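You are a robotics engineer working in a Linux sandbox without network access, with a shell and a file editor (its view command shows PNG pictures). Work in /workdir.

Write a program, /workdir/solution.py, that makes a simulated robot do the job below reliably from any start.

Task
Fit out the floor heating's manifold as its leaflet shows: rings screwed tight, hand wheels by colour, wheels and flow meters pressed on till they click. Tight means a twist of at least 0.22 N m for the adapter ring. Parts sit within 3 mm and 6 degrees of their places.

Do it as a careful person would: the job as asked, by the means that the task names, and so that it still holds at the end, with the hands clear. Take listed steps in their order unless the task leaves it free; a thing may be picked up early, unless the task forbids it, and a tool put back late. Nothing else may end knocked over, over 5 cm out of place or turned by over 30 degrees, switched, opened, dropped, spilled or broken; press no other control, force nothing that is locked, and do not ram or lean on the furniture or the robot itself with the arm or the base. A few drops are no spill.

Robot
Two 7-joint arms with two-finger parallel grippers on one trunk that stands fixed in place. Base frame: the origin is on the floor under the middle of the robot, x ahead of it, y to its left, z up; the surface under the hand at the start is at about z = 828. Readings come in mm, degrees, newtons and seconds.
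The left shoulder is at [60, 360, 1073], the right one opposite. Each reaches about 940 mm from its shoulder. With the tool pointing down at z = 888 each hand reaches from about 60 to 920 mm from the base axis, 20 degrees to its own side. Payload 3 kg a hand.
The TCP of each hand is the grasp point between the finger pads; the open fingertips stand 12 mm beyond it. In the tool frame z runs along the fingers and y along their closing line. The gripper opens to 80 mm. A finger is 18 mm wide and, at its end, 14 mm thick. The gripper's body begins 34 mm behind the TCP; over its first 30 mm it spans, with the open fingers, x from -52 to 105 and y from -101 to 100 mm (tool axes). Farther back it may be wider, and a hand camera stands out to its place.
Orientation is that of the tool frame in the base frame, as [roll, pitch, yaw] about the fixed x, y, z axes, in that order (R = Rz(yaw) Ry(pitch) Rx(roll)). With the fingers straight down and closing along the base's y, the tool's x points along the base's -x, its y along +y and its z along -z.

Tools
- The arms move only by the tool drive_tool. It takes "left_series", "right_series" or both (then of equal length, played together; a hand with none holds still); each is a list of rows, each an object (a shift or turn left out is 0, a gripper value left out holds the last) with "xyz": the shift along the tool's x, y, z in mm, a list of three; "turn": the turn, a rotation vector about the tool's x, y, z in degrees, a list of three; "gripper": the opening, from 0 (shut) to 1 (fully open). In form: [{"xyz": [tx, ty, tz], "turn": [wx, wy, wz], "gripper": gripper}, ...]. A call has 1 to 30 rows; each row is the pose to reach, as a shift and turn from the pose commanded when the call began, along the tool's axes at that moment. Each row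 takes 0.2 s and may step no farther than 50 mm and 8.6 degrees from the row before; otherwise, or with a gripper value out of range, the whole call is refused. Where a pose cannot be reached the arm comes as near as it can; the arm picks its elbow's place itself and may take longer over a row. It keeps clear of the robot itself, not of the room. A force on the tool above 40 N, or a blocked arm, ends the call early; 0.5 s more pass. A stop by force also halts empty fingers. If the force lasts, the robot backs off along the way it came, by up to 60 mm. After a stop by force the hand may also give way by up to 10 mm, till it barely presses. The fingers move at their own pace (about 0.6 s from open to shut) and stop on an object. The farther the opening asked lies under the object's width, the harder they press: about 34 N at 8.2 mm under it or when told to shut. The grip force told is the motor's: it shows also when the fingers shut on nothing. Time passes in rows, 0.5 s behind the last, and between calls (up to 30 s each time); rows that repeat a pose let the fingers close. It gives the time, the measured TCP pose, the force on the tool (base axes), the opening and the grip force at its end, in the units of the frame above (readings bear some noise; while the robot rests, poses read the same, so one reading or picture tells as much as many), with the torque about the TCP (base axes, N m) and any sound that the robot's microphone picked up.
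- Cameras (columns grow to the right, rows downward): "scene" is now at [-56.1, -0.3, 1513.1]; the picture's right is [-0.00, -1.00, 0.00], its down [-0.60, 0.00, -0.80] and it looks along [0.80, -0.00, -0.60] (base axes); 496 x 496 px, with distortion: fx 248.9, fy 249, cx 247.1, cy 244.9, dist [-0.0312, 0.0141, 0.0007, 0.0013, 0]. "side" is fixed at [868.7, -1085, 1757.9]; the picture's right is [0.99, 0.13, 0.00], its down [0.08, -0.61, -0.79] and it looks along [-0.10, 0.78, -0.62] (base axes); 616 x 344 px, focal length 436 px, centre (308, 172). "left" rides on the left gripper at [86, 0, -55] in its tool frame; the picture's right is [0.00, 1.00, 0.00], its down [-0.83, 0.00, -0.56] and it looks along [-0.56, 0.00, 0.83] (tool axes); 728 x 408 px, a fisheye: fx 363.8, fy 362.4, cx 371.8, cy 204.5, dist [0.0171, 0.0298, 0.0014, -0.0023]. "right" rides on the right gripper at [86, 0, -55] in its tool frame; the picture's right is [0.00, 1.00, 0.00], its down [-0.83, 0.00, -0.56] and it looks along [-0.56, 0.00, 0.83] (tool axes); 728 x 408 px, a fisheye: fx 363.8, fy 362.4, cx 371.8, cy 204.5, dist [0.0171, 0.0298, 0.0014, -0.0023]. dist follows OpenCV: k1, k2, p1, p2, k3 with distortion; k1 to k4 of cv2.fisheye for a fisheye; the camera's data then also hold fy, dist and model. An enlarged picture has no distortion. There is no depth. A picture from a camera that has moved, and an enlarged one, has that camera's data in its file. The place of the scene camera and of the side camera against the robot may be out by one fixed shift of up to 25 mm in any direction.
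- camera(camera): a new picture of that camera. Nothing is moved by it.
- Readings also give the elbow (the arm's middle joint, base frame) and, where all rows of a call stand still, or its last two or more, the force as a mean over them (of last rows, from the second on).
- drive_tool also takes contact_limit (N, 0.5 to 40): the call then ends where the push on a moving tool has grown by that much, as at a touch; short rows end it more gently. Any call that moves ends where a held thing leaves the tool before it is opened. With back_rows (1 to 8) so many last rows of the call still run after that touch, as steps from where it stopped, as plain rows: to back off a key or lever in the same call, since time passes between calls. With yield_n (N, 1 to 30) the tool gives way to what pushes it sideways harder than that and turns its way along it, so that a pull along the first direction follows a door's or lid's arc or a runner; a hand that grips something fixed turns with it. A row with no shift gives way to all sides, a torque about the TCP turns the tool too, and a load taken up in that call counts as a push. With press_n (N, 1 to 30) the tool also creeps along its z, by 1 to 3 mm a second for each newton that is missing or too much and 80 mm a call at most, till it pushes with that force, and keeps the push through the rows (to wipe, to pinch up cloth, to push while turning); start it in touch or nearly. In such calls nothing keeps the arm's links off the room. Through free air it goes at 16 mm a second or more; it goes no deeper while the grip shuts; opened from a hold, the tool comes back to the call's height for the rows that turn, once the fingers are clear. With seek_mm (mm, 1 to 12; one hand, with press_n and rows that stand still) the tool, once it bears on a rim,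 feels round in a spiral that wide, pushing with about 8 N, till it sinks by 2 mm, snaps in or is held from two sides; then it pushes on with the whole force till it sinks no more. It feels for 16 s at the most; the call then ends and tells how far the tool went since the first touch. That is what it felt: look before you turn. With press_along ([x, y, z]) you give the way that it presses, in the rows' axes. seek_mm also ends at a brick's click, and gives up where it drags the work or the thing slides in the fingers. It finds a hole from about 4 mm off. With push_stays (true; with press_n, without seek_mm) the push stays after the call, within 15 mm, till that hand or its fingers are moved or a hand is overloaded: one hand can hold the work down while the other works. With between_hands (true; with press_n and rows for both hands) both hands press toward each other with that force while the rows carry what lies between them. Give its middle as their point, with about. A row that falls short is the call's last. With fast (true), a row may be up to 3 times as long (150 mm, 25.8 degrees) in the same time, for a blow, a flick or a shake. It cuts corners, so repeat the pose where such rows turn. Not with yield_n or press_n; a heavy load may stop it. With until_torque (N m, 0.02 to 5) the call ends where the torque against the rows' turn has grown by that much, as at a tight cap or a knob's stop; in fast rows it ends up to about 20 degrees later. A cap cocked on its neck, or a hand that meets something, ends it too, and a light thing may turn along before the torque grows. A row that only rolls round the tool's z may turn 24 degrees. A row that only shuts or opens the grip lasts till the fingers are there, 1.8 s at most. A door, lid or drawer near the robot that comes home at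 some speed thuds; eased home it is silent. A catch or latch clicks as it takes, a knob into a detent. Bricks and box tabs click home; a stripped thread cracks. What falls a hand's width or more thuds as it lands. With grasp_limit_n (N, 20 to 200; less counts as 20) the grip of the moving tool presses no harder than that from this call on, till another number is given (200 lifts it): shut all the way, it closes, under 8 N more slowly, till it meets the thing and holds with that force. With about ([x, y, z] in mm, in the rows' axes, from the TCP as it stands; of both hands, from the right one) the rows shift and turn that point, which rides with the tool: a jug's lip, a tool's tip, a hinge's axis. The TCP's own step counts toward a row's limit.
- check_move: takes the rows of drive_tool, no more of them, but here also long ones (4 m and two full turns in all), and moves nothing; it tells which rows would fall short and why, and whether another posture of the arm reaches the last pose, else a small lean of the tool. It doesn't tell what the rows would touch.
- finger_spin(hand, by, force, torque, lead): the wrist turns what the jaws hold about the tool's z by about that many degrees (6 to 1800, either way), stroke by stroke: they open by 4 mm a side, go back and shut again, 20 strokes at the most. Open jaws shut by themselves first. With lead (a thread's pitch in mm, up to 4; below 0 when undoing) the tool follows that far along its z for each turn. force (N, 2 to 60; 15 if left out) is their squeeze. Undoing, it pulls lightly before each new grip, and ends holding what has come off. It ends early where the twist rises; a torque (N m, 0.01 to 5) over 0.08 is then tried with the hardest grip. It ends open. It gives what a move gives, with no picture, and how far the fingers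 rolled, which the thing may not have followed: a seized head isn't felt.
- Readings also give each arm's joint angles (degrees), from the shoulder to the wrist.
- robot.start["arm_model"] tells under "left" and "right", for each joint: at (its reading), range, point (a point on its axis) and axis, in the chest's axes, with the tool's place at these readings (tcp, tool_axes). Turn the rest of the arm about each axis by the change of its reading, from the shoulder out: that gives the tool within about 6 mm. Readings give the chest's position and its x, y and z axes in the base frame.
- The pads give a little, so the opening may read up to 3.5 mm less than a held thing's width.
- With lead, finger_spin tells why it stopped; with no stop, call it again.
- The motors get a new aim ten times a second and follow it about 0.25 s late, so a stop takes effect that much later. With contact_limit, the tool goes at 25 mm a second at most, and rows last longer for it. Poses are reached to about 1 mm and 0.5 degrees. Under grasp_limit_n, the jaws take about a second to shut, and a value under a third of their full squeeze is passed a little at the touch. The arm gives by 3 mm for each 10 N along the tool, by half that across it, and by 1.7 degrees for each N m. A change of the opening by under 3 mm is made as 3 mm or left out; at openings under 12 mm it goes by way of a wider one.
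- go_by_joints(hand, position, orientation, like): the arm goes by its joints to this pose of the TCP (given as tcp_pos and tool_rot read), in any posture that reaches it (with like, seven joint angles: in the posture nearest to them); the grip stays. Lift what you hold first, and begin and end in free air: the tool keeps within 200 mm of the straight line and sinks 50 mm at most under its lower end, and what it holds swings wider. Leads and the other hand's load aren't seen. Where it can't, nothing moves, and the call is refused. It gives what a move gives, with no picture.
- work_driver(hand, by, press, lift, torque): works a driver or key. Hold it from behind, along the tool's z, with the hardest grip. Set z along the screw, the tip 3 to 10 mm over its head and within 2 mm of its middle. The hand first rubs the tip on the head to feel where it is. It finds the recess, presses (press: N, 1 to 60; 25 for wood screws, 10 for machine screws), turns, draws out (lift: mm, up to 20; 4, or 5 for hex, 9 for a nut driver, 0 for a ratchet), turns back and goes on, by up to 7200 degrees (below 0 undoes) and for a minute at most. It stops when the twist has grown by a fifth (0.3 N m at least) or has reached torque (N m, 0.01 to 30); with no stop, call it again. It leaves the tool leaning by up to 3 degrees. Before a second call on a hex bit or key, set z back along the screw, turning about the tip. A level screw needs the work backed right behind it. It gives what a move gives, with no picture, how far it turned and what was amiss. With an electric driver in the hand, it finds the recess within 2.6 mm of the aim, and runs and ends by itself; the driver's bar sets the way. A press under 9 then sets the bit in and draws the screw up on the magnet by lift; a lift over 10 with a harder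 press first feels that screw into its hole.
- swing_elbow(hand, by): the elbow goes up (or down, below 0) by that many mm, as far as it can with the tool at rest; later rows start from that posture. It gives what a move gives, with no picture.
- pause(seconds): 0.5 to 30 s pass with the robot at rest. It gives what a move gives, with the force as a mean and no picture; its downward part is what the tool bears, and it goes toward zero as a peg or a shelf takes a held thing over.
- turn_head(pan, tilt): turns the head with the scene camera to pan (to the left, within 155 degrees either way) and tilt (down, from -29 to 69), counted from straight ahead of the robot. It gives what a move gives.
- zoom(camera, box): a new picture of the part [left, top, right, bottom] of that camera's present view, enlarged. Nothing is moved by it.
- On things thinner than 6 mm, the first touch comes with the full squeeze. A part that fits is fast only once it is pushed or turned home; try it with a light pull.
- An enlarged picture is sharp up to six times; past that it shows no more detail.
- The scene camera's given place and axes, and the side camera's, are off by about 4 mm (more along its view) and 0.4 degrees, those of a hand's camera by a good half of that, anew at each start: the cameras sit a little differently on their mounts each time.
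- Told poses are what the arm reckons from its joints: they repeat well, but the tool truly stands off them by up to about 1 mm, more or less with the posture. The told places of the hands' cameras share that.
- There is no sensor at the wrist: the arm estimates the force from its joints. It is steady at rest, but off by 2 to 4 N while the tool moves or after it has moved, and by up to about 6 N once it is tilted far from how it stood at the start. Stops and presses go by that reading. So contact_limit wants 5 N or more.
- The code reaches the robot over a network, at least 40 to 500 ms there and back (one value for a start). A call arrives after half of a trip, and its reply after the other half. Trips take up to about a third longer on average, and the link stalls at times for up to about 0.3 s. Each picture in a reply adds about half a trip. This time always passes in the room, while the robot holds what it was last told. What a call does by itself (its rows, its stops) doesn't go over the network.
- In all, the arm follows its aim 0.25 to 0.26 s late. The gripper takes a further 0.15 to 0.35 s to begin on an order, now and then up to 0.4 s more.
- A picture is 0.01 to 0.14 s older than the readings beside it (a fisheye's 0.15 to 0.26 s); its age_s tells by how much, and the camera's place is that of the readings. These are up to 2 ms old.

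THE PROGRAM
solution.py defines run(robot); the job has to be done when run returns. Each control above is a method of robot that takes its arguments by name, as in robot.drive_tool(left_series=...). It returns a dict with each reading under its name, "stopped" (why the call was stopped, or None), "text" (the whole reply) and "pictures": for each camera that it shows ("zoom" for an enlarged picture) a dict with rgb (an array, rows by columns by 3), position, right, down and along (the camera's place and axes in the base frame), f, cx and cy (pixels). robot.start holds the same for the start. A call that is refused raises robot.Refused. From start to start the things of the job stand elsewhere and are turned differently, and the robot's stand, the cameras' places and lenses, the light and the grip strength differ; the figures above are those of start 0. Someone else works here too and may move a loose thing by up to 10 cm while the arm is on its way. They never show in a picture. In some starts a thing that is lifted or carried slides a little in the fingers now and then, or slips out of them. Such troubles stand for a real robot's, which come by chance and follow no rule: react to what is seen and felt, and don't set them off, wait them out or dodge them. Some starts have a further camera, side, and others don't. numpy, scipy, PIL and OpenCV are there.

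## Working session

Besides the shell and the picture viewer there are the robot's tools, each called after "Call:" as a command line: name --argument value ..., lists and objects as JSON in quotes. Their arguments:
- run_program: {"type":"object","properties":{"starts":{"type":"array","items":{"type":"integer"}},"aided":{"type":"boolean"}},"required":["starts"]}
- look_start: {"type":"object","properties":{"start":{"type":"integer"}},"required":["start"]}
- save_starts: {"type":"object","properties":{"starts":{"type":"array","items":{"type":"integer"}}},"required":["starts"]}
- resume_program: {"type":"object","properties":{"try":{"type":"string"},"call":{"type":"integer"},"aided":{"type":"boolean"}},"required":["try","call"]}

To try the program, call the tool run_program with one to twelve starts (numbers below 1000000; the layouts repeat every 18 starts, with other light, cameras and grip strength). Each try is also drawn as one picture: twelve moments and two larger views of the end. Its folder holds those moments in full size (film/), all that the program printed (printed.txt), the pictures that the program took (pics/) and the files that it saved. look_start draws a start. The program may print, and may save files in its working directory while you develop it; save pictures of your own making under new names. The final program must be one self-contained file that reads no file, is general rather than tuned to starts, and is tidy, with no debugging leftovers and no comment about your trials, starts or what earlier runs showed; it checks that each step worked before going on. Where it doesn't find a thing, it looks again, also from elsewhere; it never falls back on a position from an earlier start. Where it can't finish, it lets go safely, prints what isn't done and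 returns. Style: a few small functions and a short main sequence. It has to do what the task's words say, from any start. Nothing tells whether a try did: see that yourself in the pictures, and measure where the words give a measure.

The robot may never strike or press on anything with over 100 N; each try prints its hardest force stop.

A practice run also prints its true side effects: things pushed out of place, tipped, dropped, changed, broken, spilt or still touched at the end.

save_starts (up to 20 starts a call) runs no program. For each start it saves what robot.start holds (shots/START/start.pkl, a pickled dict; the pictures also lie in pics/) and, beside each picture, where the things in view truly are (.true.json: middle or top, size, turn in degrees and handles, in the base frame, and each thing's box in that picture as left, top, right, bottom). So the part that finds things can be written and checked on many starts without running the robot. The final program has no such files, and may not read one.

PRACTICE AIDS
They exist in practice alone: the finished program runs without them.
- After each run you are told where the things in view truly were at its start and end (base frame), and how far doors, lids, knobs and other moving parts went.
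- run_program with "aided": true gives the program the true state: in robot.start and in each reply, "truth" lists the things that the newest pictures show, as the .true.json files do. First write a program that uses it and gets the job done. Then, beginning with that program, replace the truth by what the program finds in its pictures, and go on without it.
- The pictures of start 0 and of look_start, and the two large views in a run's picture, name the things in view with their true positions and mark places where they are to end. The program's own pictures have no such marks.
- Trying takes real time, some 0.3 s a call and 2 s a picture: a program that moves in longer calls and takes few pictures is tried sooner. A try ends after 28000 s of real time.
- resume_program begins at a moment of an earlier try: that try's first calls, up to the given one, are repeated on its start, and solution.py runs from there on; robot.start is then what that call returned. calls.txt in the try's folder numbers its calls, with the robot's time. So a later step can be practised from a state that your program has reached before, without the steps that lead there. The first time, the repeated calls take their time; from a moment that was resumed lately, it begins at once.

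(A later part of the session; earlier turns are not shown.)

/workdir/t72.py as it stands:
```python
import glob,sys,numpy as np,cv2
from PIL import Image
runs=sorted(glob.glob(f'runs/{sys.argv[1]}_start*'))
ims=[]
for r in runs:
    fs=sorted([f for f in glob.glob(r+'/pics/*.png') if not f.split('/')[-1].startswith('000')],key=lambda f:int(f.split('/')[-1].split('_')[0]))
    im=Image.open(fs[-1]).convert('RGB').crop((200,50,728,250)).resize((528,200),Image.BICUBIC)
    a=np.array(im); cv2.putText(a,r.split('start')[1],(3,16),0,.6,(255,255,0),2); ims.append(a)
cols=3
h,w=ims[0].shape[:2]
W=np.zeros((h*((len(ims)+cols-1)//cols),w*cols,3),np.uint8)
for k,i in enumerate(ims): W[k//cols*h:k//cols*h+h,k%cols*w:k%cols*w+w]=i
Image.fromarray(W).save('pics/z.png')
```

Call:
run_program --starts '[499988,499994,499998,499999,500000,500003,5006,5012,5016,5017,5018,5021]'

```text
start 499988: the program ran to its end; ended at 1397 s after 758 calls; force stops 0; side effects: none; picture: runs/053_start499988/film.png
truly, at the start (base frame, mm): heating manifold middle [782.0, -80.0, 868.0], turned -92.0 degrees; valve insert middle [781.0, 328.0, 852.0], turned 116.0 degrees; valve insert middle [853.0, 158.0, 852.0], turned 46.0 degrees; valve insert middle [775.0, 207.0, 852.0], turned 152.0 degrees; valve insert middle [789.0, 138.0, 852.0], turned -88.0 degrees; adapter ring middle [694.0, 346.0, 840.0], turned -152.0 degrees; red hand wheel middle [716.0, -313.0, 852.0], turned 104.0 degrees; flow meter middle [844.0, -440.0, 844.0], turned 127.0 degrees; adapter ring middle [769.0, 277.0, 840.0], turned 77.0 degrees; yellow hand wheel middle [819.0, -375.0, 852.0], turned -91.0 degrees; flow meter middle [784.0, -492.0, 863.0], turned -91.0 degrees; adapter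 ring middle [702.0, 227.0, 840.0], turned 61.0 degrees; green hand wheel middle [700.0, -382.0, 852.0], turned 4.0 degrees; flow meter middle [744.0, -439.0, 863.0], turned -91.0 degrees; adapter ring middle [724.0, 149.0, 840.0], turned -89.0 degrees; blue hand wheel middle [790.0, -294.0, 852.0], turned -39.0 degrees
truly, at the end (base frame, mm): heating manifold middle [737.0, -79.0, 868.0], turned -94.0 degrees; valve insert middle [784.0, 11.0, 908.0], turned 24.0 degrees; valve insert middle [776.0, -113.0, 908.0], turned 37.0 degrees; valve insert middle [781.0, -52.0, 908.0], turned 145.0 degrees; valve insert middle [773.0, -175.0, 908.0], turned -117.0 degrees; adapter ring middle [785.0, 11.0, 908.0], turned 105.0 degrees; red hand wheel middle [785.0, 11.0, 927.0], turned 104.0 degrees; flow meter middle [695.0, -170.0, 909.0], turned -172.0 degrees; adapter ring middle [777.0, -113.0, 908.0], turned 34.0 degrees; yellow hand wheel middle [781.0, -51.0, 927.0], turned -51.0 degrees; flow meter middle [699.0, -108.0, 909.0], turned -69.0 degrees; adapter ring middle [773.0, -175.0, 908.0], turned -2.0 degrees; green hand wheel middle [777.0, -113.0, 927.0], turned 58.0 degrees; flow meter middle [707.0, 16.0, 909.0], turned -71.0 degrees; adapter ring middle [781.0, -51.0, 908.0], turned -64.0 degrees; blue hand wheel middle [773.0, -175.0, 927.0], turned 33.0 degrees

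start 499994: the program ran to its end; ended at 1404 s after 817 calls; force stops 0; side effects: none; picture: runs/053_start499994/film.png
truly, at the start (base frame, mm): heating manifold middle [805.0, 80.0, 868.0], turned -91.0 degrees; valve insert middle [844.0, 519.0, 852.0], turned -68.0 degrees; valve insert middle [841.0, 457.0, 852.0], turned -146.0 degrees; valve insert middle [758.0, 494.0, 852.0], turned 166.0 degrees; valve insert middle [834.0, 320.0, 852.0], turned 155.0 degrees; adapter ring middle [711.0, 497.0, 840.0], turned -90.0 degrees; red hand wheel middle [699.0, -154.0, 852.0], turned -5.0 degrees; flow meter middle [813.0, -294.0, 863.0], turned -92.0 degrees; adapter ring middle [710.0, 433.0, 840.0], turned -90.0 degrees; yellow hand wheel middle [819.0, -229.0, 852.0], turned -92.0 degrees; flow meter middle [830.0, -350.0, 844.0], turned -161.0 degrees; adapter ring middle [710.0, 369.0, 840.0], turned -90.0 degrees; green hand wheel middle [745.0, -231.0, 852.0], turned -44.0 degrees; flow meter middle [685.0, -252.0, 844.0], turned 44.0 degrees; adapter ring middle [710.0, 305.0, 840.0], turned -90.0 degrees; blue hand wheel middle [782.0, -146.0, 852.0], turned -74.0 degrees
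truly, at the end (base frame, mm): heating manifold middle [759.0, 82.0, 868.0], turned -92.0 degrees; valve insert middle [805.0, 173.0, 908.0], turned -55.0 degrees; valve insert middle [800.0, 49.0, 908.0], turned -166.0 degrees; valve insert middle [802.0, 111.0, 908.0], turned 107.0 degrees; valve insert middle [798.0, -12.0, 908.0], turned 124.0 degrees; adapter ring middle [802.0, 111.0, 908.0], turned 109.0 degrees; red hand wheel middle [804.0, 173.0, 927.0], turned 96.0 degrees; flow meter middle [726.0, 176.0, 909.0], turned -62.0 degrees; adapter ring middle [800.0, 49.0, 908.0], turned -137.0 degrees; yellow hand wheel middle [802.0, 111.0, 927.0], turned -25.0 degrees; flow meter middle [720.0, -10.0, 909.0], turned -140.0 degrees; adapter ring middle [798.0, -13.0, 908.0], turned -131.0 degrees; green hand wheel middle [800.0, 49.0, 927.0], turned -18.0 degrees; flow meter middle [722.0, 52.0, 909.0], turned -147.0 degrees; adapter ring middle [804.0, 173.0, 908.0], turned -47.0 degrees; blue hand wheel middle [798.0, -13.0, 927.0], turned -46.0 degrees
Mishap: the fingers have not got the adapter ring.
Mishap: the right hand did not get there: stopped in row 3 (right hand): the held thing left the tool; the commanded pose is now the measured one.

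start 499998: the program ran to its end; ended at 1339 s after 814 calls; force stops 0; side effects: none; picture: runs/053_start499998/film.png
truly, at the start (base frame, mm): heating manifold middle [789.0, -10.0, 868.0], turned -92.0 degrees; valve insert middle [797.0, 314.0, 852.0], turned 161.0 degrees; valve insert middle [770.0, 366.0, 852.0], turned -25.0 degrees; valve insert middle [824.0, 364.0, 852.0], turned 148.0 degrees; valve insert middle [827.0, 187.0, 852.0], turned -77.0 degrees; adapter ring middle [719.0, 396.0, 840.0], turned -90.0 degrees; red hand wheel middle [729.0, -260.0, 852.0], turned 124.0 degrees; flow meter middle [845.0, -413.0, 844.0], turned 92.0 degrees; adapter ring middle [719.0, 332.0, 840.0], turned -90.0 degrees; yellow hand wheel middle [811.0, -322.0, 852.0], turned -88.0 degrees; flow meter middle [763.0, -451.0, 863.0], turned 84.0 degrees; adapter ring middle [719.0, 268.0, 840.0], turned -90.0 degrees; green hand wheel middle [707.0, -327.0, 852.0], turned -88.0 degrees; flow meter middle [740.0, -390.0, 863.0], turned -88.0 degrees; adapter ring middle [719.0, 204.0, 840.0], turned -90.0 degrees; blue hand wheel middle [808.0, -250.0, 852.0], turned -88.0 degrees
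truly, at the end (base frame, mm): heating manifold middle [750.0, -13.0, 868.0], turned -94.0 degrees; valve insert middle [789.0, -46.0, 908.0], turned 141.0 degrees; valve insert middle [785.0, -108.0, 908.0], turned -56.0 degrees; valve insert middle [799.0, 77.0, 908.0], turned -38.0 degrees; valve insert middle [794.0, 15.0, 908.0], turned -111.0 degrees; adapter ring middle [799.0, 77.0, 908.0], turned 168.0 degrees; red hand wheel middle [799.0, 77.0, 927.0], turned 130.0 degrees; flow meter middle [707.0, -103.0, 909.0], turned -157.0 degrees; adapter ring middle [785.0, -108.0, 908.0], turned -139.0 degrees; yellow hand wheel middle [794.0, 15.0, 927.0], turned -72.0 degrees; flow meter middle [712.0, -41.0, 909.0], turned 102.0 degrees; adapter ring middle [789.0, -47.0, 908.0], turned -121.0 degrees; green hand wheel middle [789.0, -47.0, 927.0], turned -48.0 degrees; flow meter middle [721.0, 83.0, 909.0], turned -67.0 degrees; adapter ring middle [794.0, 15.0, 908.0], turned -53.0 degrees; blue hand wheel middle [785.0, -108.0, 927.0], turned -58.0 degrees
Mishap: the fingers have not got the valve insert.

start 499999: the program ran to its end; ended at 1187 s after 744 calls; force stops 0; side effects: none; picture: runs/053_start499999/film.png
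truly, at the start (base frame, mm): heating manifold middle [651.0, 122.0, 868.0], turned -92.0 degrees; valve insert middle [735.0, 572.0, 852.0], turned 133.0 degrees; valve insert middle [745.0, 357.0, 852.0], turned -110.0 degrees; valve insert middle [676.0, 441.0, 852.0], turned 143.0 degrees; valve insert middle [689.0, 359.0, 852.0], turned -46.0 degrees; adapter ring middle [650.0, 549.0, 840.0], turned 137.0 degrees; red hand wheel middle [615.0, -107.0, 852.0], turned -88.0 degrees; flow meter middle [702.0, -230.0, 844.0], turned 107.0 degrees; adapter ring middle [620.0, 480.0, 840.0], turned -86.0 degrees; yellow hand wheel middle [722.0, -175.0, 852.0], turned -88.0 degrees; flow meter middle [693.0, -295.0, 863.0], turned -88.0 degrees; adapter ring middle [624.0, 417.0, 840.0], turned -86.0 degrees; green hand wheel middle [601.0, -180.0, 852.0], turned 167.0 degrees; flow meter middle [651.0, -243.0, 863.0], turned -88.0 degrees; adapter ring middle [628.0, 353.0, 840.0], turned -86.0 degrees; blue hand wheel middle [680.0, -102.0, 852.0], turned -153.0 degrees
truly, at the end (base frame, mm): heating manifold middle [650.0, 121.0, 868.0], turned -93.0 degrees; valve insert middle [697.0, 211.0, 908.0], turned -177.0 degrees; valve insert middle [694.0, 149.0, 908.0], turned -111.0 degrees; valve insert middle [689.0, 87.0, 908.0], turned 131.0 degrees; valve insert middle [686.0, 26.0, 908.0], turned -65.0 degrees; adapter ring middle [697.0, 211.0, 908.0], turned -9.0 degrees; red hand wheel middle [697.0, 211.0, 927.0], turned -83.0 degrees; flow meter middle [608.0, 30.0, 909.0], turned -140.0 degrees; adapter ring middle [690.0, 88.0, 908.0], turned -121.0 degrees; yellow hand wheel middle [693.0, 149.0, 927.0], turned -108.0 degrees; flow meter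 middle [619.0, 216.0, 909.0], turned -57.0 degrees; adapter ring middle [686.0, 26.0, 908.0], turned -119.0 degrees; green hand wheel middle [690.0, 88.0, 927.0], turned -166.0 degrees; flow meter middle [616.0, 154.0, 909.0], turned -71.0 degrees; adapter ring middle [693.0, 149.0, 908.0], turned -63.0 degrees; blue hand wheel middle [686.0, 26.0, 927.0], turned -149.0 degrees
Mishap: the flow meter has slipped out of the fingers.

start 500000: the program ran to its end; ended at 1625 s after 853 calls; force stops 0; side effects: none; picture: runs/053_start500000/film.png
truly, at the start (base frame, mm): heating manifold middle [808.0, -67.0, 868.0], turned -91.0 degrees; valve insert middle [851.0, 337.0, 852.0], turned 84.0 degrees; valve insert middle [785.0, 166.0, 852.0], turned -33.0 degrees; valve insert middle [683.0, 200.0, 852.0], turned 70.0 degrees; valve insert middle [858.0, 132.0, 852.0], turned 53.0 degrees; adapter ring middle [710.0, 358.0, 840.0], turned -57.0 degrees; red hand wheel middle [715.0, -303.0, 852.0], turned -86.0 degrees; flow meter middle [825.0, -412.0, 844.0], turned 139.0 degrees; adapter ring middle [728.0, 285.0, 840.0], turned -91.0 degrees; yellow hand wheel middle [813.0, -360.0, 852.0], turned -175.0 degrees; flow meter middle [827.0, -499.0, 844.0], turned 143.0 degrees; adapter ring middle [770.0, 232.0, 840.0], turned 9.0 degrees; green hand wheel middle [720.0, -376.0, 852.0], turned -86.0 degrees; flow meter middle [714.0, -454.0, 844.0], turned 109.0 degrees; adapter ring middle [726.0, 157.0, 840.0], turned -91.0 degrees; blue hand wheel middle [787.0, -298.0, 852.0], turned 158.0 degrees
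truly, at the end (base frame, mm): heating manifold middle [768.0, -68.0, 868.0], turned -94.0 degrees; valve insert middle [816.0, 23.0, 908.0], turned -60.0 degrees; valve insert middle [808.0, -101.0, 908.0], turned -41.0 degrees; valve insert middle [804.0, -163.0, 908.0], turned -175.0 degrees; valve insert middle [812.0, -40.0, 908.0], turned 20.0 degrees; adapter ring middle [816.0, 23.0, 908.0], turned -121.0 degrees; red hand wheel middle [816.0, 23.0, 927.0], turned -66.0 degrees; flow meter middle [730.0, -96.0, 909.0], turned -158.0 degrees; adapter ring middle [804.0, -163.0, 908.0], turned 136.0 degrees; yellow hand wheel middle [812.0, -39.0, 927.0], turned -105.0 degrees; flow meter middle [726.0, -158.0, 909.0], turned -161.0 degrees; adapter ring middle [812.0, -39.0, 908.0], turned -10.0 degrees; green hand wheel middle [808.0, -101.0, 927.0], turned -50.0 degrees; flow meter middle [734.0, -34.0, 909.0], turned -119.0 degrees; adapter ring middle [808.0, -101.0, 908.0], turned -59.0 degrees; blue hand wheel middle [804.0, -163.0, 927.0], turned -172.0 degrees
Mishap: the left hand did not get there: stopped in row 3 (left hand): the held thing left the tool; the commanded pose is now the measured one.

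start 500003: the program ran to its end; ended at 1559 s after 795 calls; force stops 0; side effects: none; picture: runs/053_start500003/film.png
truly, at the start (base frame, mm): heating manifold middle [695.0, 80.0, 868.0], turned -80.0 degrees; valve insert middle [568.0, 378.0, 852.0], turned -138.0 degrees; valve insert middle [665.0, 301.0, 852.0], turned -40.0 degrees; valve insert middle [741.0, 458.0, 852.0], turned -163.0 degrees; valve insert middle [739.0, 312.0, 852.0], turned -44.0 degrees; adapter ring middle [575.0, 502.0, 840.0], turned 118.0 degrees; red hand wheel middle [646.0, -156.0, 852.0], turned 60.0 degrees; flow meter middle [741.0, -297.0, 844.0], turned 81.0 degrees; adapter ring middle [608.0, 438.0, 840.0], turned -91.0 degrees; yellow hand wheel middle [722.0, -221.0, 852.0], turned -85.0 degrees; flow meter middle [699.0, -341.0, 863.0], turned -85.0 degrees; adapter ring middle [637.0, 368.0, 840.0], turned -138.0 degrees; green hand wheel middle [636.0, -233.0, 852.0], turned 158.0 degrees; flow meter middle [654.0, -292.0, 863.0], turned -85.0 degrees; adapter ring middle [606.0, 310.0, 840.0], turned -91.0 degrees; blue hand wheel middle [716.0, -148.0, 852.0], turned -85.0 degrees
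truly, at the end (base frame, mm): heating manifold middle [694.0, 79.0, 868.0], turned -81.0 degrees; valve insert middle [720.0, 177.0, 908.0], turned 64.0 degrees; valve insert middle [750.0, -6.0, 908.0], turned -62.0 degrees; valve insert middle [730.0, 116.0, 908.0], turned -125.0 degrees; valve insert middle [740.0, 55.0, 908.0], turned -54.0 degrees; adapter ring middle [720.0, 178.0, 908.0], turned 1.0 degrees; red hand wheel middle [720.0, 178.0, 927.0], turned 78.0 degrees; flow meter middle [673.0, -19.0, 909.0], turned -172.0 degrees; adapter ring middle [740.0, 55.0, 908.0], turned 168.0 degrees; yellow hand wheel middle [730.0, 116.0, 927.0], turned -60.0 degrees; flow meter middle [643.0, 165.0, 909.0], turned -54.0 degrees; adapter ring middle [750.0, -6.0, 908.0], turned 178.0 degrees; green hand wheel middle [740.0, 55.0, 927.0], turned -139.0 degrees; flow meter middle [653.0, 104.0, 909.0], turned -64.0 degrees; adapter ring middle [730.0, 116.0, 908.0], turned -50.0 degrees; blue hand wheel middle [750.0, -6.0, 927.0], turned -127.0 degrees
Mishap: the fingers have not got the valve insert.

start 5006: the program ran to its end; ended at 1159 s after 760 calls; force stops 0; side effects: none; picture: runs/053_start5006/film.png
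truly, at the start (base frame, mm): heating manifold middle [782.0, -80.0, 868.0], turned -92.0 degrees; valve insert middle [781.0, 328.0, 852.0], turned 116.0 degrees; valve insert middle [853.0, 158.0, 852.0], turned 46.0 degrees; valve insert middle [775.0, 207.0, 852.0], turned 152.0 degrees; valve insert middle [789.0, 138.0, 852.0], turned -88.0 degrees; adapter ring middle [694.0, 346.0, 840.0], turned -152.0 degrees; red hand wheel middle [716.0, -313.0, 852.0], turned 104.0 degrees; flow meter middle [844.0, -440.0, 844.0], turned 127.0 degrees; adapter ring middle [769.0, 277.0, 840.0], turned 77.0 degrees; yellow hand wheel middle [819.0, -375.0, 852.0], turned -91.0 degrees; flow meter middle [784.0, -492.0, 863.0], turned -91.0 degrees; adapter ring middle [702.0, 227.0, 840.0], turned 61.0 degrees; green hand wheel middle [700.0, -382.0, 852.0], turned 4.0 degrees; flow meter middle [744.0, -439.0, 863.0], turned -91.0 degrees; adapter ring middle [724.0, 149.0, 840.0], turned -89.0 degrees; blue hand wheel middle [790.0, -294.0, 852.0], turned -39.0 degrees
truly, at the end (base frame, mm): heating manifold middle [739.0, -79.0, 868.0], turned -93.0 degrees; valve insert middle [787.0, 11.0, 908.0], turned 33.0 degrees; valve insert middle [779.0, -112.0, 908.0], turned 28.0 degrees; valve insert middle [783.0, -51.0, 908.0], turned 143.0 degrees; valve insert middle [775.0, -174.0, 908.0], turned -117.0 degrees; adapter ring middle [787.0, 11.0, 908.0], turned 107.0 degrees; red hand wheel middle [787.0, 11.0, 927.0], turned 100.0 degrees; flow meter middle [697.0, -170.0, 909.0], turned -172.0 degrees; adapter ring middle [779.0, -113.0, 908.0], turned 26.0 degrees; yellow hand wheel middle [783.0, -51.0, 927.0], turned -51.0 degrees; flow meter middle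 [701.0, -108.0, 909.0], turned -69.0 degrees; adapter ring middle [775.0, -175.0, 908.0], turned -13.0 degrees; green hand wheel middle [779.0, -113.0, 927.0], turned 68.0 degrees; flow meter middle [709.0, 16.0, 909.0], turned -71.0 degrees; adapter ring middle [783.0, -51.0, 908.0], turned -115.0 degrees; blue hand wheel middle [775.0, -175.0, 927.0], turned 25.0 degrees
Mishap: something is in the way of the left fingers.

start 5012: the program ran to its end; ended at 1278 s after 815 calls; force stops 0; side effects: none; picture: runs/053_start5012/film.png
truly, at the start (base frame, mm): heating manifold middle [805.0, 80.0, 868.0], turned -91.0 degrees; valve insert middle [844.0, 519.0, 852.0], turned -68.0 degrees; valve insert middle [841.0, 457.0, 852.0], turned -146.0 degrees; valve insert middle [758.0, 494.0, 852.0], turned 166.0 degrees; valve insert middle [834.0, 320.0, 852.0], turned 155.0 degrees; adapter ring middle [711.0, 497.0, 840.0], turned -90.0 degrees; red hand wheel middle [699.0, -154.0, 852.0], turned -5.0 degrees; flow meter middle [813.0, -294.0, 863.0], turned -92.0 degrees; adapter ring middle [710.0, 433.0, 840.0], turned -90.0 degrees; yellow hand wheel middle [819.0, -229.0, 852.0], turned -92.0 degrees; flow meter middle [830.0, -350.0, 844.0], turned -161.0 degrees; adapter ring middle [710.0, 369.0, 840.0], turned -90.0 degrees; green hand wheel middle [745.0, -231.0, 852.0], turned -44.0 degrees; flow meter middle [685.0, -251.0, 844.0], turned 44.0 degrees; adapter ring middle [709.0, 305.0, 840.0], turned -90.0 degrees; blue hand wheel middle [782.0, -146.0, 852.0], turned -74.0 degrees
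truly, at the end (base frame, mm): heating manifold middle [760.0, 80.0, 868.0], turned -92.0 degrees; valve insert middle [804.0, 172.0, 908.0], turned -56.0 degrees; valve insert middle [801.0, 48.0, 908.0], turned -168.0 degrees; valve insert middle [803.0, 110.0, 908.0], turned 106.0 degrees; valve insert middle [799.0, -13.0, 908.0], turned 125.0 degrees; adapter ring middle [803.0, 110.0, 908.0], turned 180.0 degrees; red hand wheel middle [805.0, 172.0, 927.0], turned 97.0 degrees; flow meter middle [727.0, 174.0, 909.0], turned -42.0 degrees; adapter ring middle [801.0, 48.0, 908.0], turned -136.0 degrees; yellow hand wheel middle [803.0, 110.0, 927.0], turned -27.0 degrees; flow meter middle [721.0, -11.0, 909.0], turned -174.0 degrees; adapter ring middle [799.0, -14.0, 908.0], turned -142.0 degrees; green hand wheel middle [801.0, 48.0, 927.0], turned -17.0 degrees; flow meter middle [723.0, 51.0, 909.0], turned -149.0 degrees; adapter ring middle [805.0, 172.0, 908.0], turned -107.0 degrees; blue hand wheel middle [799.0, -14.0, 927.0], turned -46.0 degrees
Mishap: the flow meter has shifted in the fingers.

start 5016: the program ran to its end; ended at 1461 s after 758 calls; force stops 0; side effects: none; picture: runs/053_start5016/film.png
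truly, at the start (base frame, mm): heating manifold middle [789.0, -10.0, 868.0], turned -92.0 degrees; valve insert middle [797.0, 314.0, 852.0], turned 161.0 degrees; valve insert middle [770.0, 366.0, 852.0], turned -25.0 degrees; valve insert middle [824.0, 364.0, 852.0], turned 148.0 degrees; valve insert middle [827.0, 187.0, 852.0], turned -77.0 degrees; adapter ring middle [719.0, 396.0, 840.0], turned -90.0 degrees; red hand wheel middle [729.0, -260.0, 852.0], turned 124.0 degrees; flow meter middle [845.0, -412.0, 844.0], turned 92.0 degrees; adapter ring middle [719.0, 332.0, 840.0], turned -90.0 degrees; yellow hand wheel middle [811.0, -322.0, 852.0], turned -88.0 degrees; flow meter middle [763.0, -450.0, 863.0], turned 84.0 degrees; adapter ring middle [719.0, 268.0, 840.0], turned -90.0 degrees; green hand wheel middle [707.0, -327.0, 852.0], turned -88.0 degrees; flow meter middle [740.0, -390.0, 863.0], turned -88.0 degrees; adapter ring middle [719.0, 204.0, 840.0], turned -90.0 degrees; blue hand wheel middle [808.0, -249.0, 852.0], turned -88.0 degrees
truly, at the end (base frame, mm): heating manifold middle [746.0, -10.0, 868.0], turned -95.0 degrees; valve insert middle [790.0, 17.0, 908.0], turned 140.0 degrees; valve insert middle [785.0, -44.0, 908.0], turned -46.0 degrees; valve insert middle [781.0, -106.0, 908.0], turned 126.0 degrees; valve insert middle [796.0, 79.0, 908.0], turned -100.0 degrees; adapter ring middle [796.0, 79.0, 908.0], turned -62.0 degrees; red hand wheel middle [796.0, 79.0, 927.0], turned 121.0 degrees; flow meter middle [702.0, -100.0, 909.0], turned -140.0 degrees; adapter ring middle [780.0, -107.0, 908.0], turned -133.0 degrees; yellow hand wheel middle [791.0, 17.0, 927.0], turned -72.0 degrees; flow meter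 middle [708.0, -38.0, 909.0], turned 102.0 degrees; adapter ring middle [785.0, -45.0, 908.0], turned -119.0 degrees; green hand wheel middle [785.0, -45.0, 927.0], turned -48.0 degrees; flow meter middle [718.0, 85.0, 909.0], turned -67.0 degrees; adapter ring middle [791.0, 17.0, 908.0], turned -52.0 degrees; blue hand wheel middle [780.0, -107.0, 927.0], turned -58.0 degrees
Mishap: the red hand wheel is no longer where it was.

start 5017: the program ran to its end; ended at 1302 s after 726 calls; force stops 0; side effects: none; picture: runs/053_start5017/film.png
truly, at the start (base frame, mm): heating manifold middle [651.0, 122.0, 868.0], turned -92.0 degrees; valve insert middle [735.0, 572.0, 852.0], turned 133.0 degrees; valve insert middle [745.0, 357.0, 852.0], turned -110.0 degrees; valve insert middle [676.0, 441.0, 852.0], turned 143.0 degrees; valve insert middle [689.0, 359.0, 852.0], turned -46.0 degrees; adapter ring middle [650.0, 549.0, 840.0], turned 137.0 degrees; red hand wheel middle [615.0, -107.0, 852.0], turned -88.0 degrees; flow meter middle [702.0, -230.0, 844.0], turned 107.0 degrees; adapter ring middle [620.0, 480.0, 840.0], turned -86.0 degrees; yellow hand wheel middle [722.0, -175.0, 852.0], turned -88.0 degrees; flow meter middle [693.0, -295.0, 863.0], turned -88.0 degrees; adapter ring middle [624.0, 417.0, 840.0], turned -86.0 degrees; green hand wheel middle [601.0, -180.0, 852.0], turned 167.0 degrees; flow meter middle [651.0, -243.0, 863.0], turned -88.0 degrees; adapter ring middle [628.0, 353.0, 840.0], turned -86.0 degrees; blue hand wheel middle [680.0, -102.0, 852.0], turned -153.0 degrees
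truly, at the end (base frame, mm): heating manifold middle [650.0, 123.0, 868.0], turned -93.0 degrees; valve insert middle [696.0, 214.0, 908.0], turned -26.0 degrees; valve insert middle [693.0, 151.0, 908.0], turned -111.0 degrees; valve insert middle [690.0, 90.0, 908.0], turned 131.0 degrees; valve insert middle [687.0, 28.0, 908.0], turned -66.0 degrees; adapter ring middle [696.0, 214.0, 908.0], turned -2.0 degrees; red hand wheel middle [696.0, 214.0, 927.0], turned -73.0 degrees; flow meter middle [609.0, 32.0, 909.0], turned -169.0 degrees; adapter ring middle [690.0, 90.0, 908.0], turned -122.0 degrees; yellow hand wheel middle [693.0, 152.0, 927.0], turned 11.0 degrees; flow meter middle [618.0, 218.0, 909.0], turned -57.0 degrees; adapter ring middle [687.0, 28.0, 908.0], turned -127.0 degrees; green hand wheel middle [690.0, 90.0, 927.0], turned -167.0 degrees; flow meter middle [612.0, 94.0, 909.0], turned -71.0 degrees; adapter ring middle [693.0, 152.0, 908.0], turned -74.0 degrees; blue hand wheel middle [687.0, 28.0, 927.0], turned -138.0 degrees

start 5018: the program ran to its end; ended at 1488 s after 863 calls; force stops 0; side effects: none; picture: runs/053_start5018/film.png
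truly, at the start (base frame, mm): heating manifold middle [808.0, -67.0, 868.0], turned -91.0 degrees; valve insert middle [851.0, 337.0, 852.0], turned 84.0 degrees; valve insert middle [785.0, 166.0, 852.0], turned -33.0 degrees; valve insert middle [683.0, 200.0, 852.0], turned 70.0 degrees; valve insert middle [858.0, 132.0, 852.0], turned 53.0 degrees; adapter ring middle [710.0, 358.0, 840.0], turned -57.0 degrees; red hand wheel middle [715.0, -303.0, 852.0], turned -86.0 degrees; flow meter middle [825.0, -412.0, 844.0], turned 139.0 degrees; adapter ring middle [728.0, 285.0, 840.0], turned -91.0 degrees; yellow hand wheel middle [813.0, -360.0, 852.0], turned -175.0 degrees; flow meter middle [827.0, -499.0, 844.0], turned 143.0 degrees; adapter ring middle [770.0, 232.0, 840.0], turned 9.0 degrees; green hand wheel middle [720.0, -376.0, 852.0], turned -86.0 degrees; flow meter middle [714.0, -454.0, 844.0], turned 109.0 degrees; adapter ring middle [726.0, 157.0, 840.0], turned -91.0 degrees; blue hand wheel middle [787.0, -298.0, 852.0], turned 158.0 degrees
truly, at the end (base frame, mm): heating manifold middle [769.0, -69.0, 868.0], turned -93.0 degrees; valve insert middle [809.0, -102.0, 908.0], turned 61.0 degrees; valve insert middle [813.0, -40.0, 908.0], turned -41.0 degrees; valve insert middle [806.0, -163.0, 908.0], turned -176.0 degrees; valve insert middle [816.0, 22.0, 908.0], turned 106.0 degrees; adapter ring middle [816.0, 22.0, 908.0], turned 62.0 degrees; red hand wheel middle [816.0, 22.0, 927.0], turned -66.0 degrees; flow meter middle [732.0, -98.0, 909.0], turned -103.0 degrees; adapter ring middle [806.0, -164.0, 908.0], turned -92.0 degrees; yellow hand wheel middle [813.0, -40.0, 927.0], turned -99.0 degrees; flow meter middle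 [728.0, -160.0, 909.0], turned -93.0 degrees; adapter ring middle [813.0, -40.0, 908.0], turned -7.0 degrees; green hand wheel middle [810.0, -102.0, 927.0], turned -46.0 degrees; flow meter middle [735.0, -36.0, 909.0], turned -125.0 degrees; adapter ring middle [810.0, -102.0, 908.0], turned -24.0 degrees; blue hand wheel middle [806.0, -164.0, 927.0], turned -173.0 degrees
Mishap: the valve insert has slipped out of the fingers.
Mishap: the fingers have not got the adapter ring.

start 5021: the program ran to its end; ended at 1186 s after 775 calls; force stops 0; side effects: none; picture: runs/053_start5021/film.png
truly, at the start (base frame, mm): heating manifold middle [695.0, 80.0, 868.0], turned -80.0 degrees; valve insert middle [568.0, 378.0, 852.0], turned -138.0 degrees; valve insert middle [665.0, 301.0, 852.0], turned -40.0 degrees; valve insert middle [741.0, 458.0, 852.0], turned -163.0 degrees; valve insert middle [739.0, 312.0, 852.0], turned -44.0 degrees; adapter ring middle [575.0, 502.0, 840.0], turned 118.0 degrees; red hand wheel middle [646.0, -156.0, 852.0], turned 60.0 degrees; flow meter middle [741.0, -297.0, 844.0], turned 81.0 degrees; adapter ring middle [608.0, 438.0, 840.0], turned -91.0 degrees; yellow hand wheel middle [722.0, -221.0, 852.0], turned -85.0 degrees; flow meter middle [699.0, -341.0, 863.0], turned -85.0 degrees; adapter ring middle [637.0, 368.0, 840.0], turned -138.0 degrees; green hand wheel middle [636.0, -233.0, 852.0], turned 158.0 degrees; flow meter middle [654.0, -292.0, 863.0], turned -85.0 degrees; adapter ring middle [606.0, 310.0, 840.0], turned -91.0 degrees; blue hand wheel middle [716.0, -148.0, 852.0], turned -85.0 degrees
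truly, at the end (base frame, mm): heating manifold middle [696.0, 79.0, 868.0], turned -80.0 degrees; valve insert middle [753.0, -5.0, 908.0], turned -159.0 degrees; valve insert middle [732.0, 117.0, 908.0], turned -53.0 degrees; valve insert middle [722.0, 178.0, 908.0], turned -126.0 degrees; valve insert middle [743.0, 55.0, 908.0], turned -65.0 degrees; adapter ring middle [722.0, 178.0, 908.0], turned 7.0 degrees; red hand wheel middle [722.0, 178.0, 927.0], turned 78.0 degrees; flow meter middle [676.0, -18.0, 909.0], turned -128.0 degrees; adapter ring middle [743.0, 56.0, 908.0], turned 179.0 degrees; yellow hand wheel middle [733.0, 117.0, 927.0], turned -60.0 degrees; flow meter middle [645.0, 165.0, 909.0], turned -55.0 degrees; adapter ring middle [753.0, -5.0, 908.0], turned -178.0 degrees; green hand wheel middle [743.0, 56.0, 927.0], turned -139.0 degrees; flow meter middle [656.0, 104.0, 909.0], turned -64.0 degrees; adapter ring middle [733.0, 117.0, 908.0], turned -48.0 degrees; blue hand wheel middle [753.0, -5.0, 927.0], turned -47.0 degrees
```

```bash
cd /workdir && python3 t72.py 053 && cmp solution.py final_052.py && cmp solution.py runs/053_start5021/solution.py && echo same && cat runs/05[23]_start*/printed.txt | sort | uniq -c | cut -c1-140; grep -n "#" solution.py | cut -c1-130
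```

```text
same
      1 Mishap: something is in the way of the left fingers.
      1 Mishap: something is in the way of the right fingers.
      3 Mishap: the fingers have not got the adapter ring.
      3 Mishap: the fingers have not got the valve insert.
      1 Mishap: the flow meter has shifted in the fingers.
      2 Mishap: the flow meter has slipped out of the fingers.
      1 Mishap: the left hand did not get there: stopped in row 3 (left hand): the held thing left the tool; the commanded pose is now the m
      1 Mishap: the red hand wheel is no longer where it was.
      2 Mishap: the right hand did not get there: stopped in row 3 (right hand): the held thing left the tool; the commanded pose is now the
      1 Mishap: the valve insert has slipped out of the fingers.
      1 Mishap: the valve insert is no longer where it was.
      1 Mishap: the yellow hand wheel is no longer where it was.
17:LEAD = 1.5  # of the rings' thread
99:# ------------------------------------------------------------------------------- the things
121:    doubt: float = 1.15  # a lower likeness than this is taken for something else
242:    BARS = ((FRONT, 31.0), (BACK, 43.0))  # how far back and how high their middles are
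243:    REPEATS = (-62.0, 62.0)  # shifted sideways by these, it looks much the same
268:# ----------------------------------------------------------------------------------- seeing
270:COLOURS = {  # hue, its tolerance, range of saturation, range of brightness
277:WHITE = (1.025, 1.0, 0.965)  # in the slightly warm light for which those colours are meant
672:# --------------------------------------------------------------------------------- the arms
686:        self.low[3] = 39  # the elbow is never stretched out
764:        self.attempts_left = 0  # before the held part is better laid down and taken anew
765:        self.aim, self.misses = None, []  # the pose last chosen, and those that led to trouble
923:# --------------------------------------------------------------------------------- planning
925:PAD = ((0, -6), (0, 12), (14.5, 12), (14.5, -6))  # outlines: outward from the jaw, along the tool
927:TOP, MARGIN = 7, 8  # columns of a block
929:STEEPEST = 60.0  # lean of a hand
930:HOVER = 65.0  # from this high over its goal the hand comes straight down
931:BEHIND = {  # room that is left to other things: from how far back, how far to the left, how high
1129:            high = lowest - bite  # the middle of the pads over the part's axis
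1227:# --------------------------------------------------------------------------------- the room
1231:    CLOSE, NEAR, FAR = 115.0, 135.0, 225.0  # from where a part, the manifold, a tray are looked at
1232:    PROPPED = (62, 46, 31, 112)  # tilts of a part that leans on something
1240:        self.chance = np.random.default_rng(0)  # so that a second search looks from elsewhere
1426:# --------------------------------------------------------------------------------- the work
1430:    TOPPLING = 100.0  # let go at this tilt, a part that stood on its head settles on its side
1431:    DRAW = 42.0  # the manifold is moved no farther than this
1464:                self.draw_manifold()  # this uncovers what has rolled under a bar
```

View /workdir/pics/z.png

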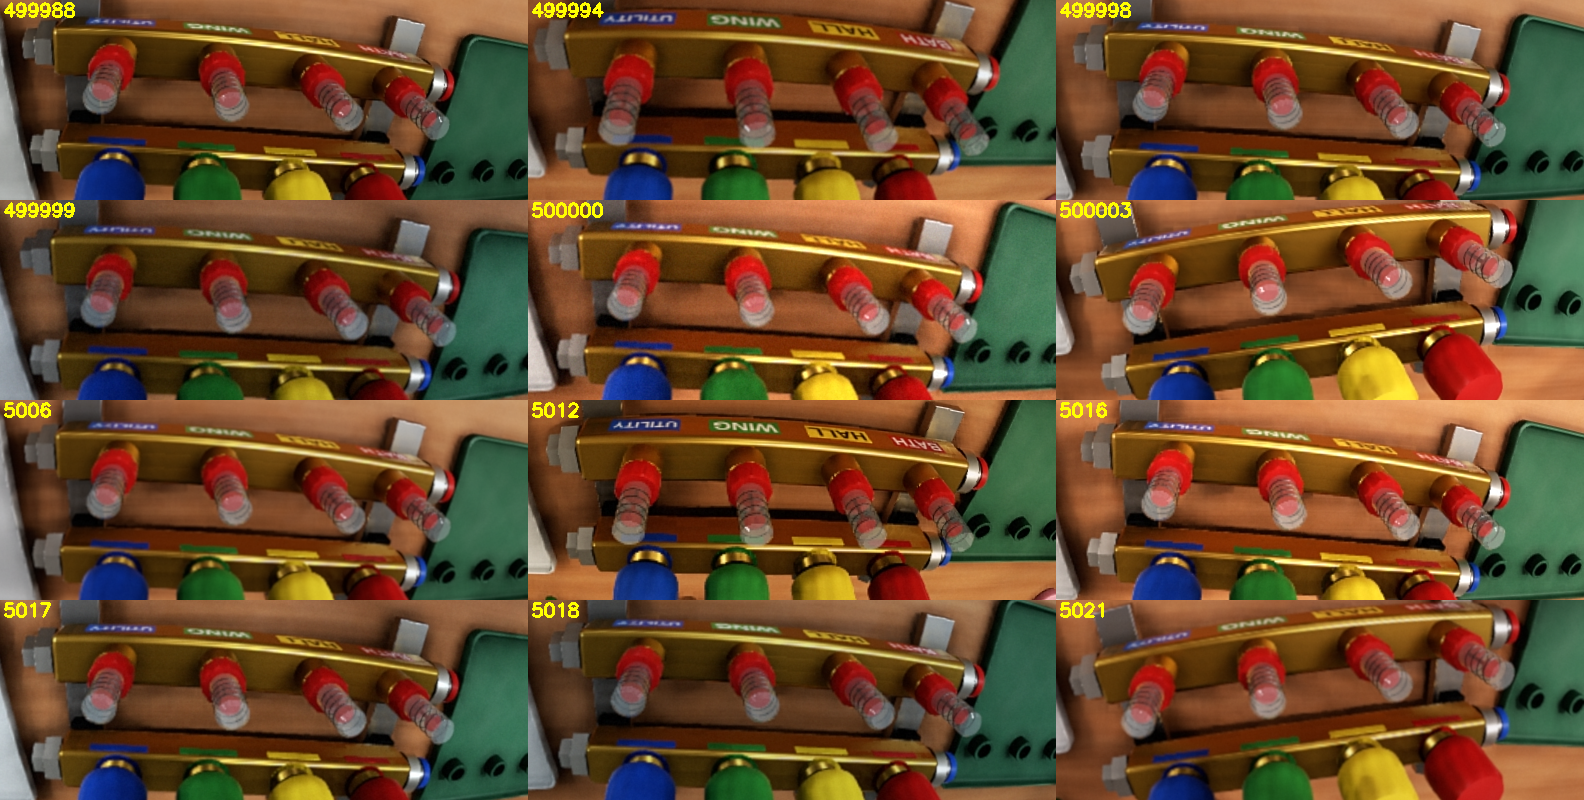

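```bash
cd /workdir && cmp solution.py final_052.py && echo "identical to tested build" && python3 -m py_compile solution.py && echo compiles && wc -l solution.py && grep -nE "open\(|pickle|imread|imwrite|np\.load|np\.save|truth" solution.py | head
```

```text
identical to tested build
compiles
1690 solution.py
```

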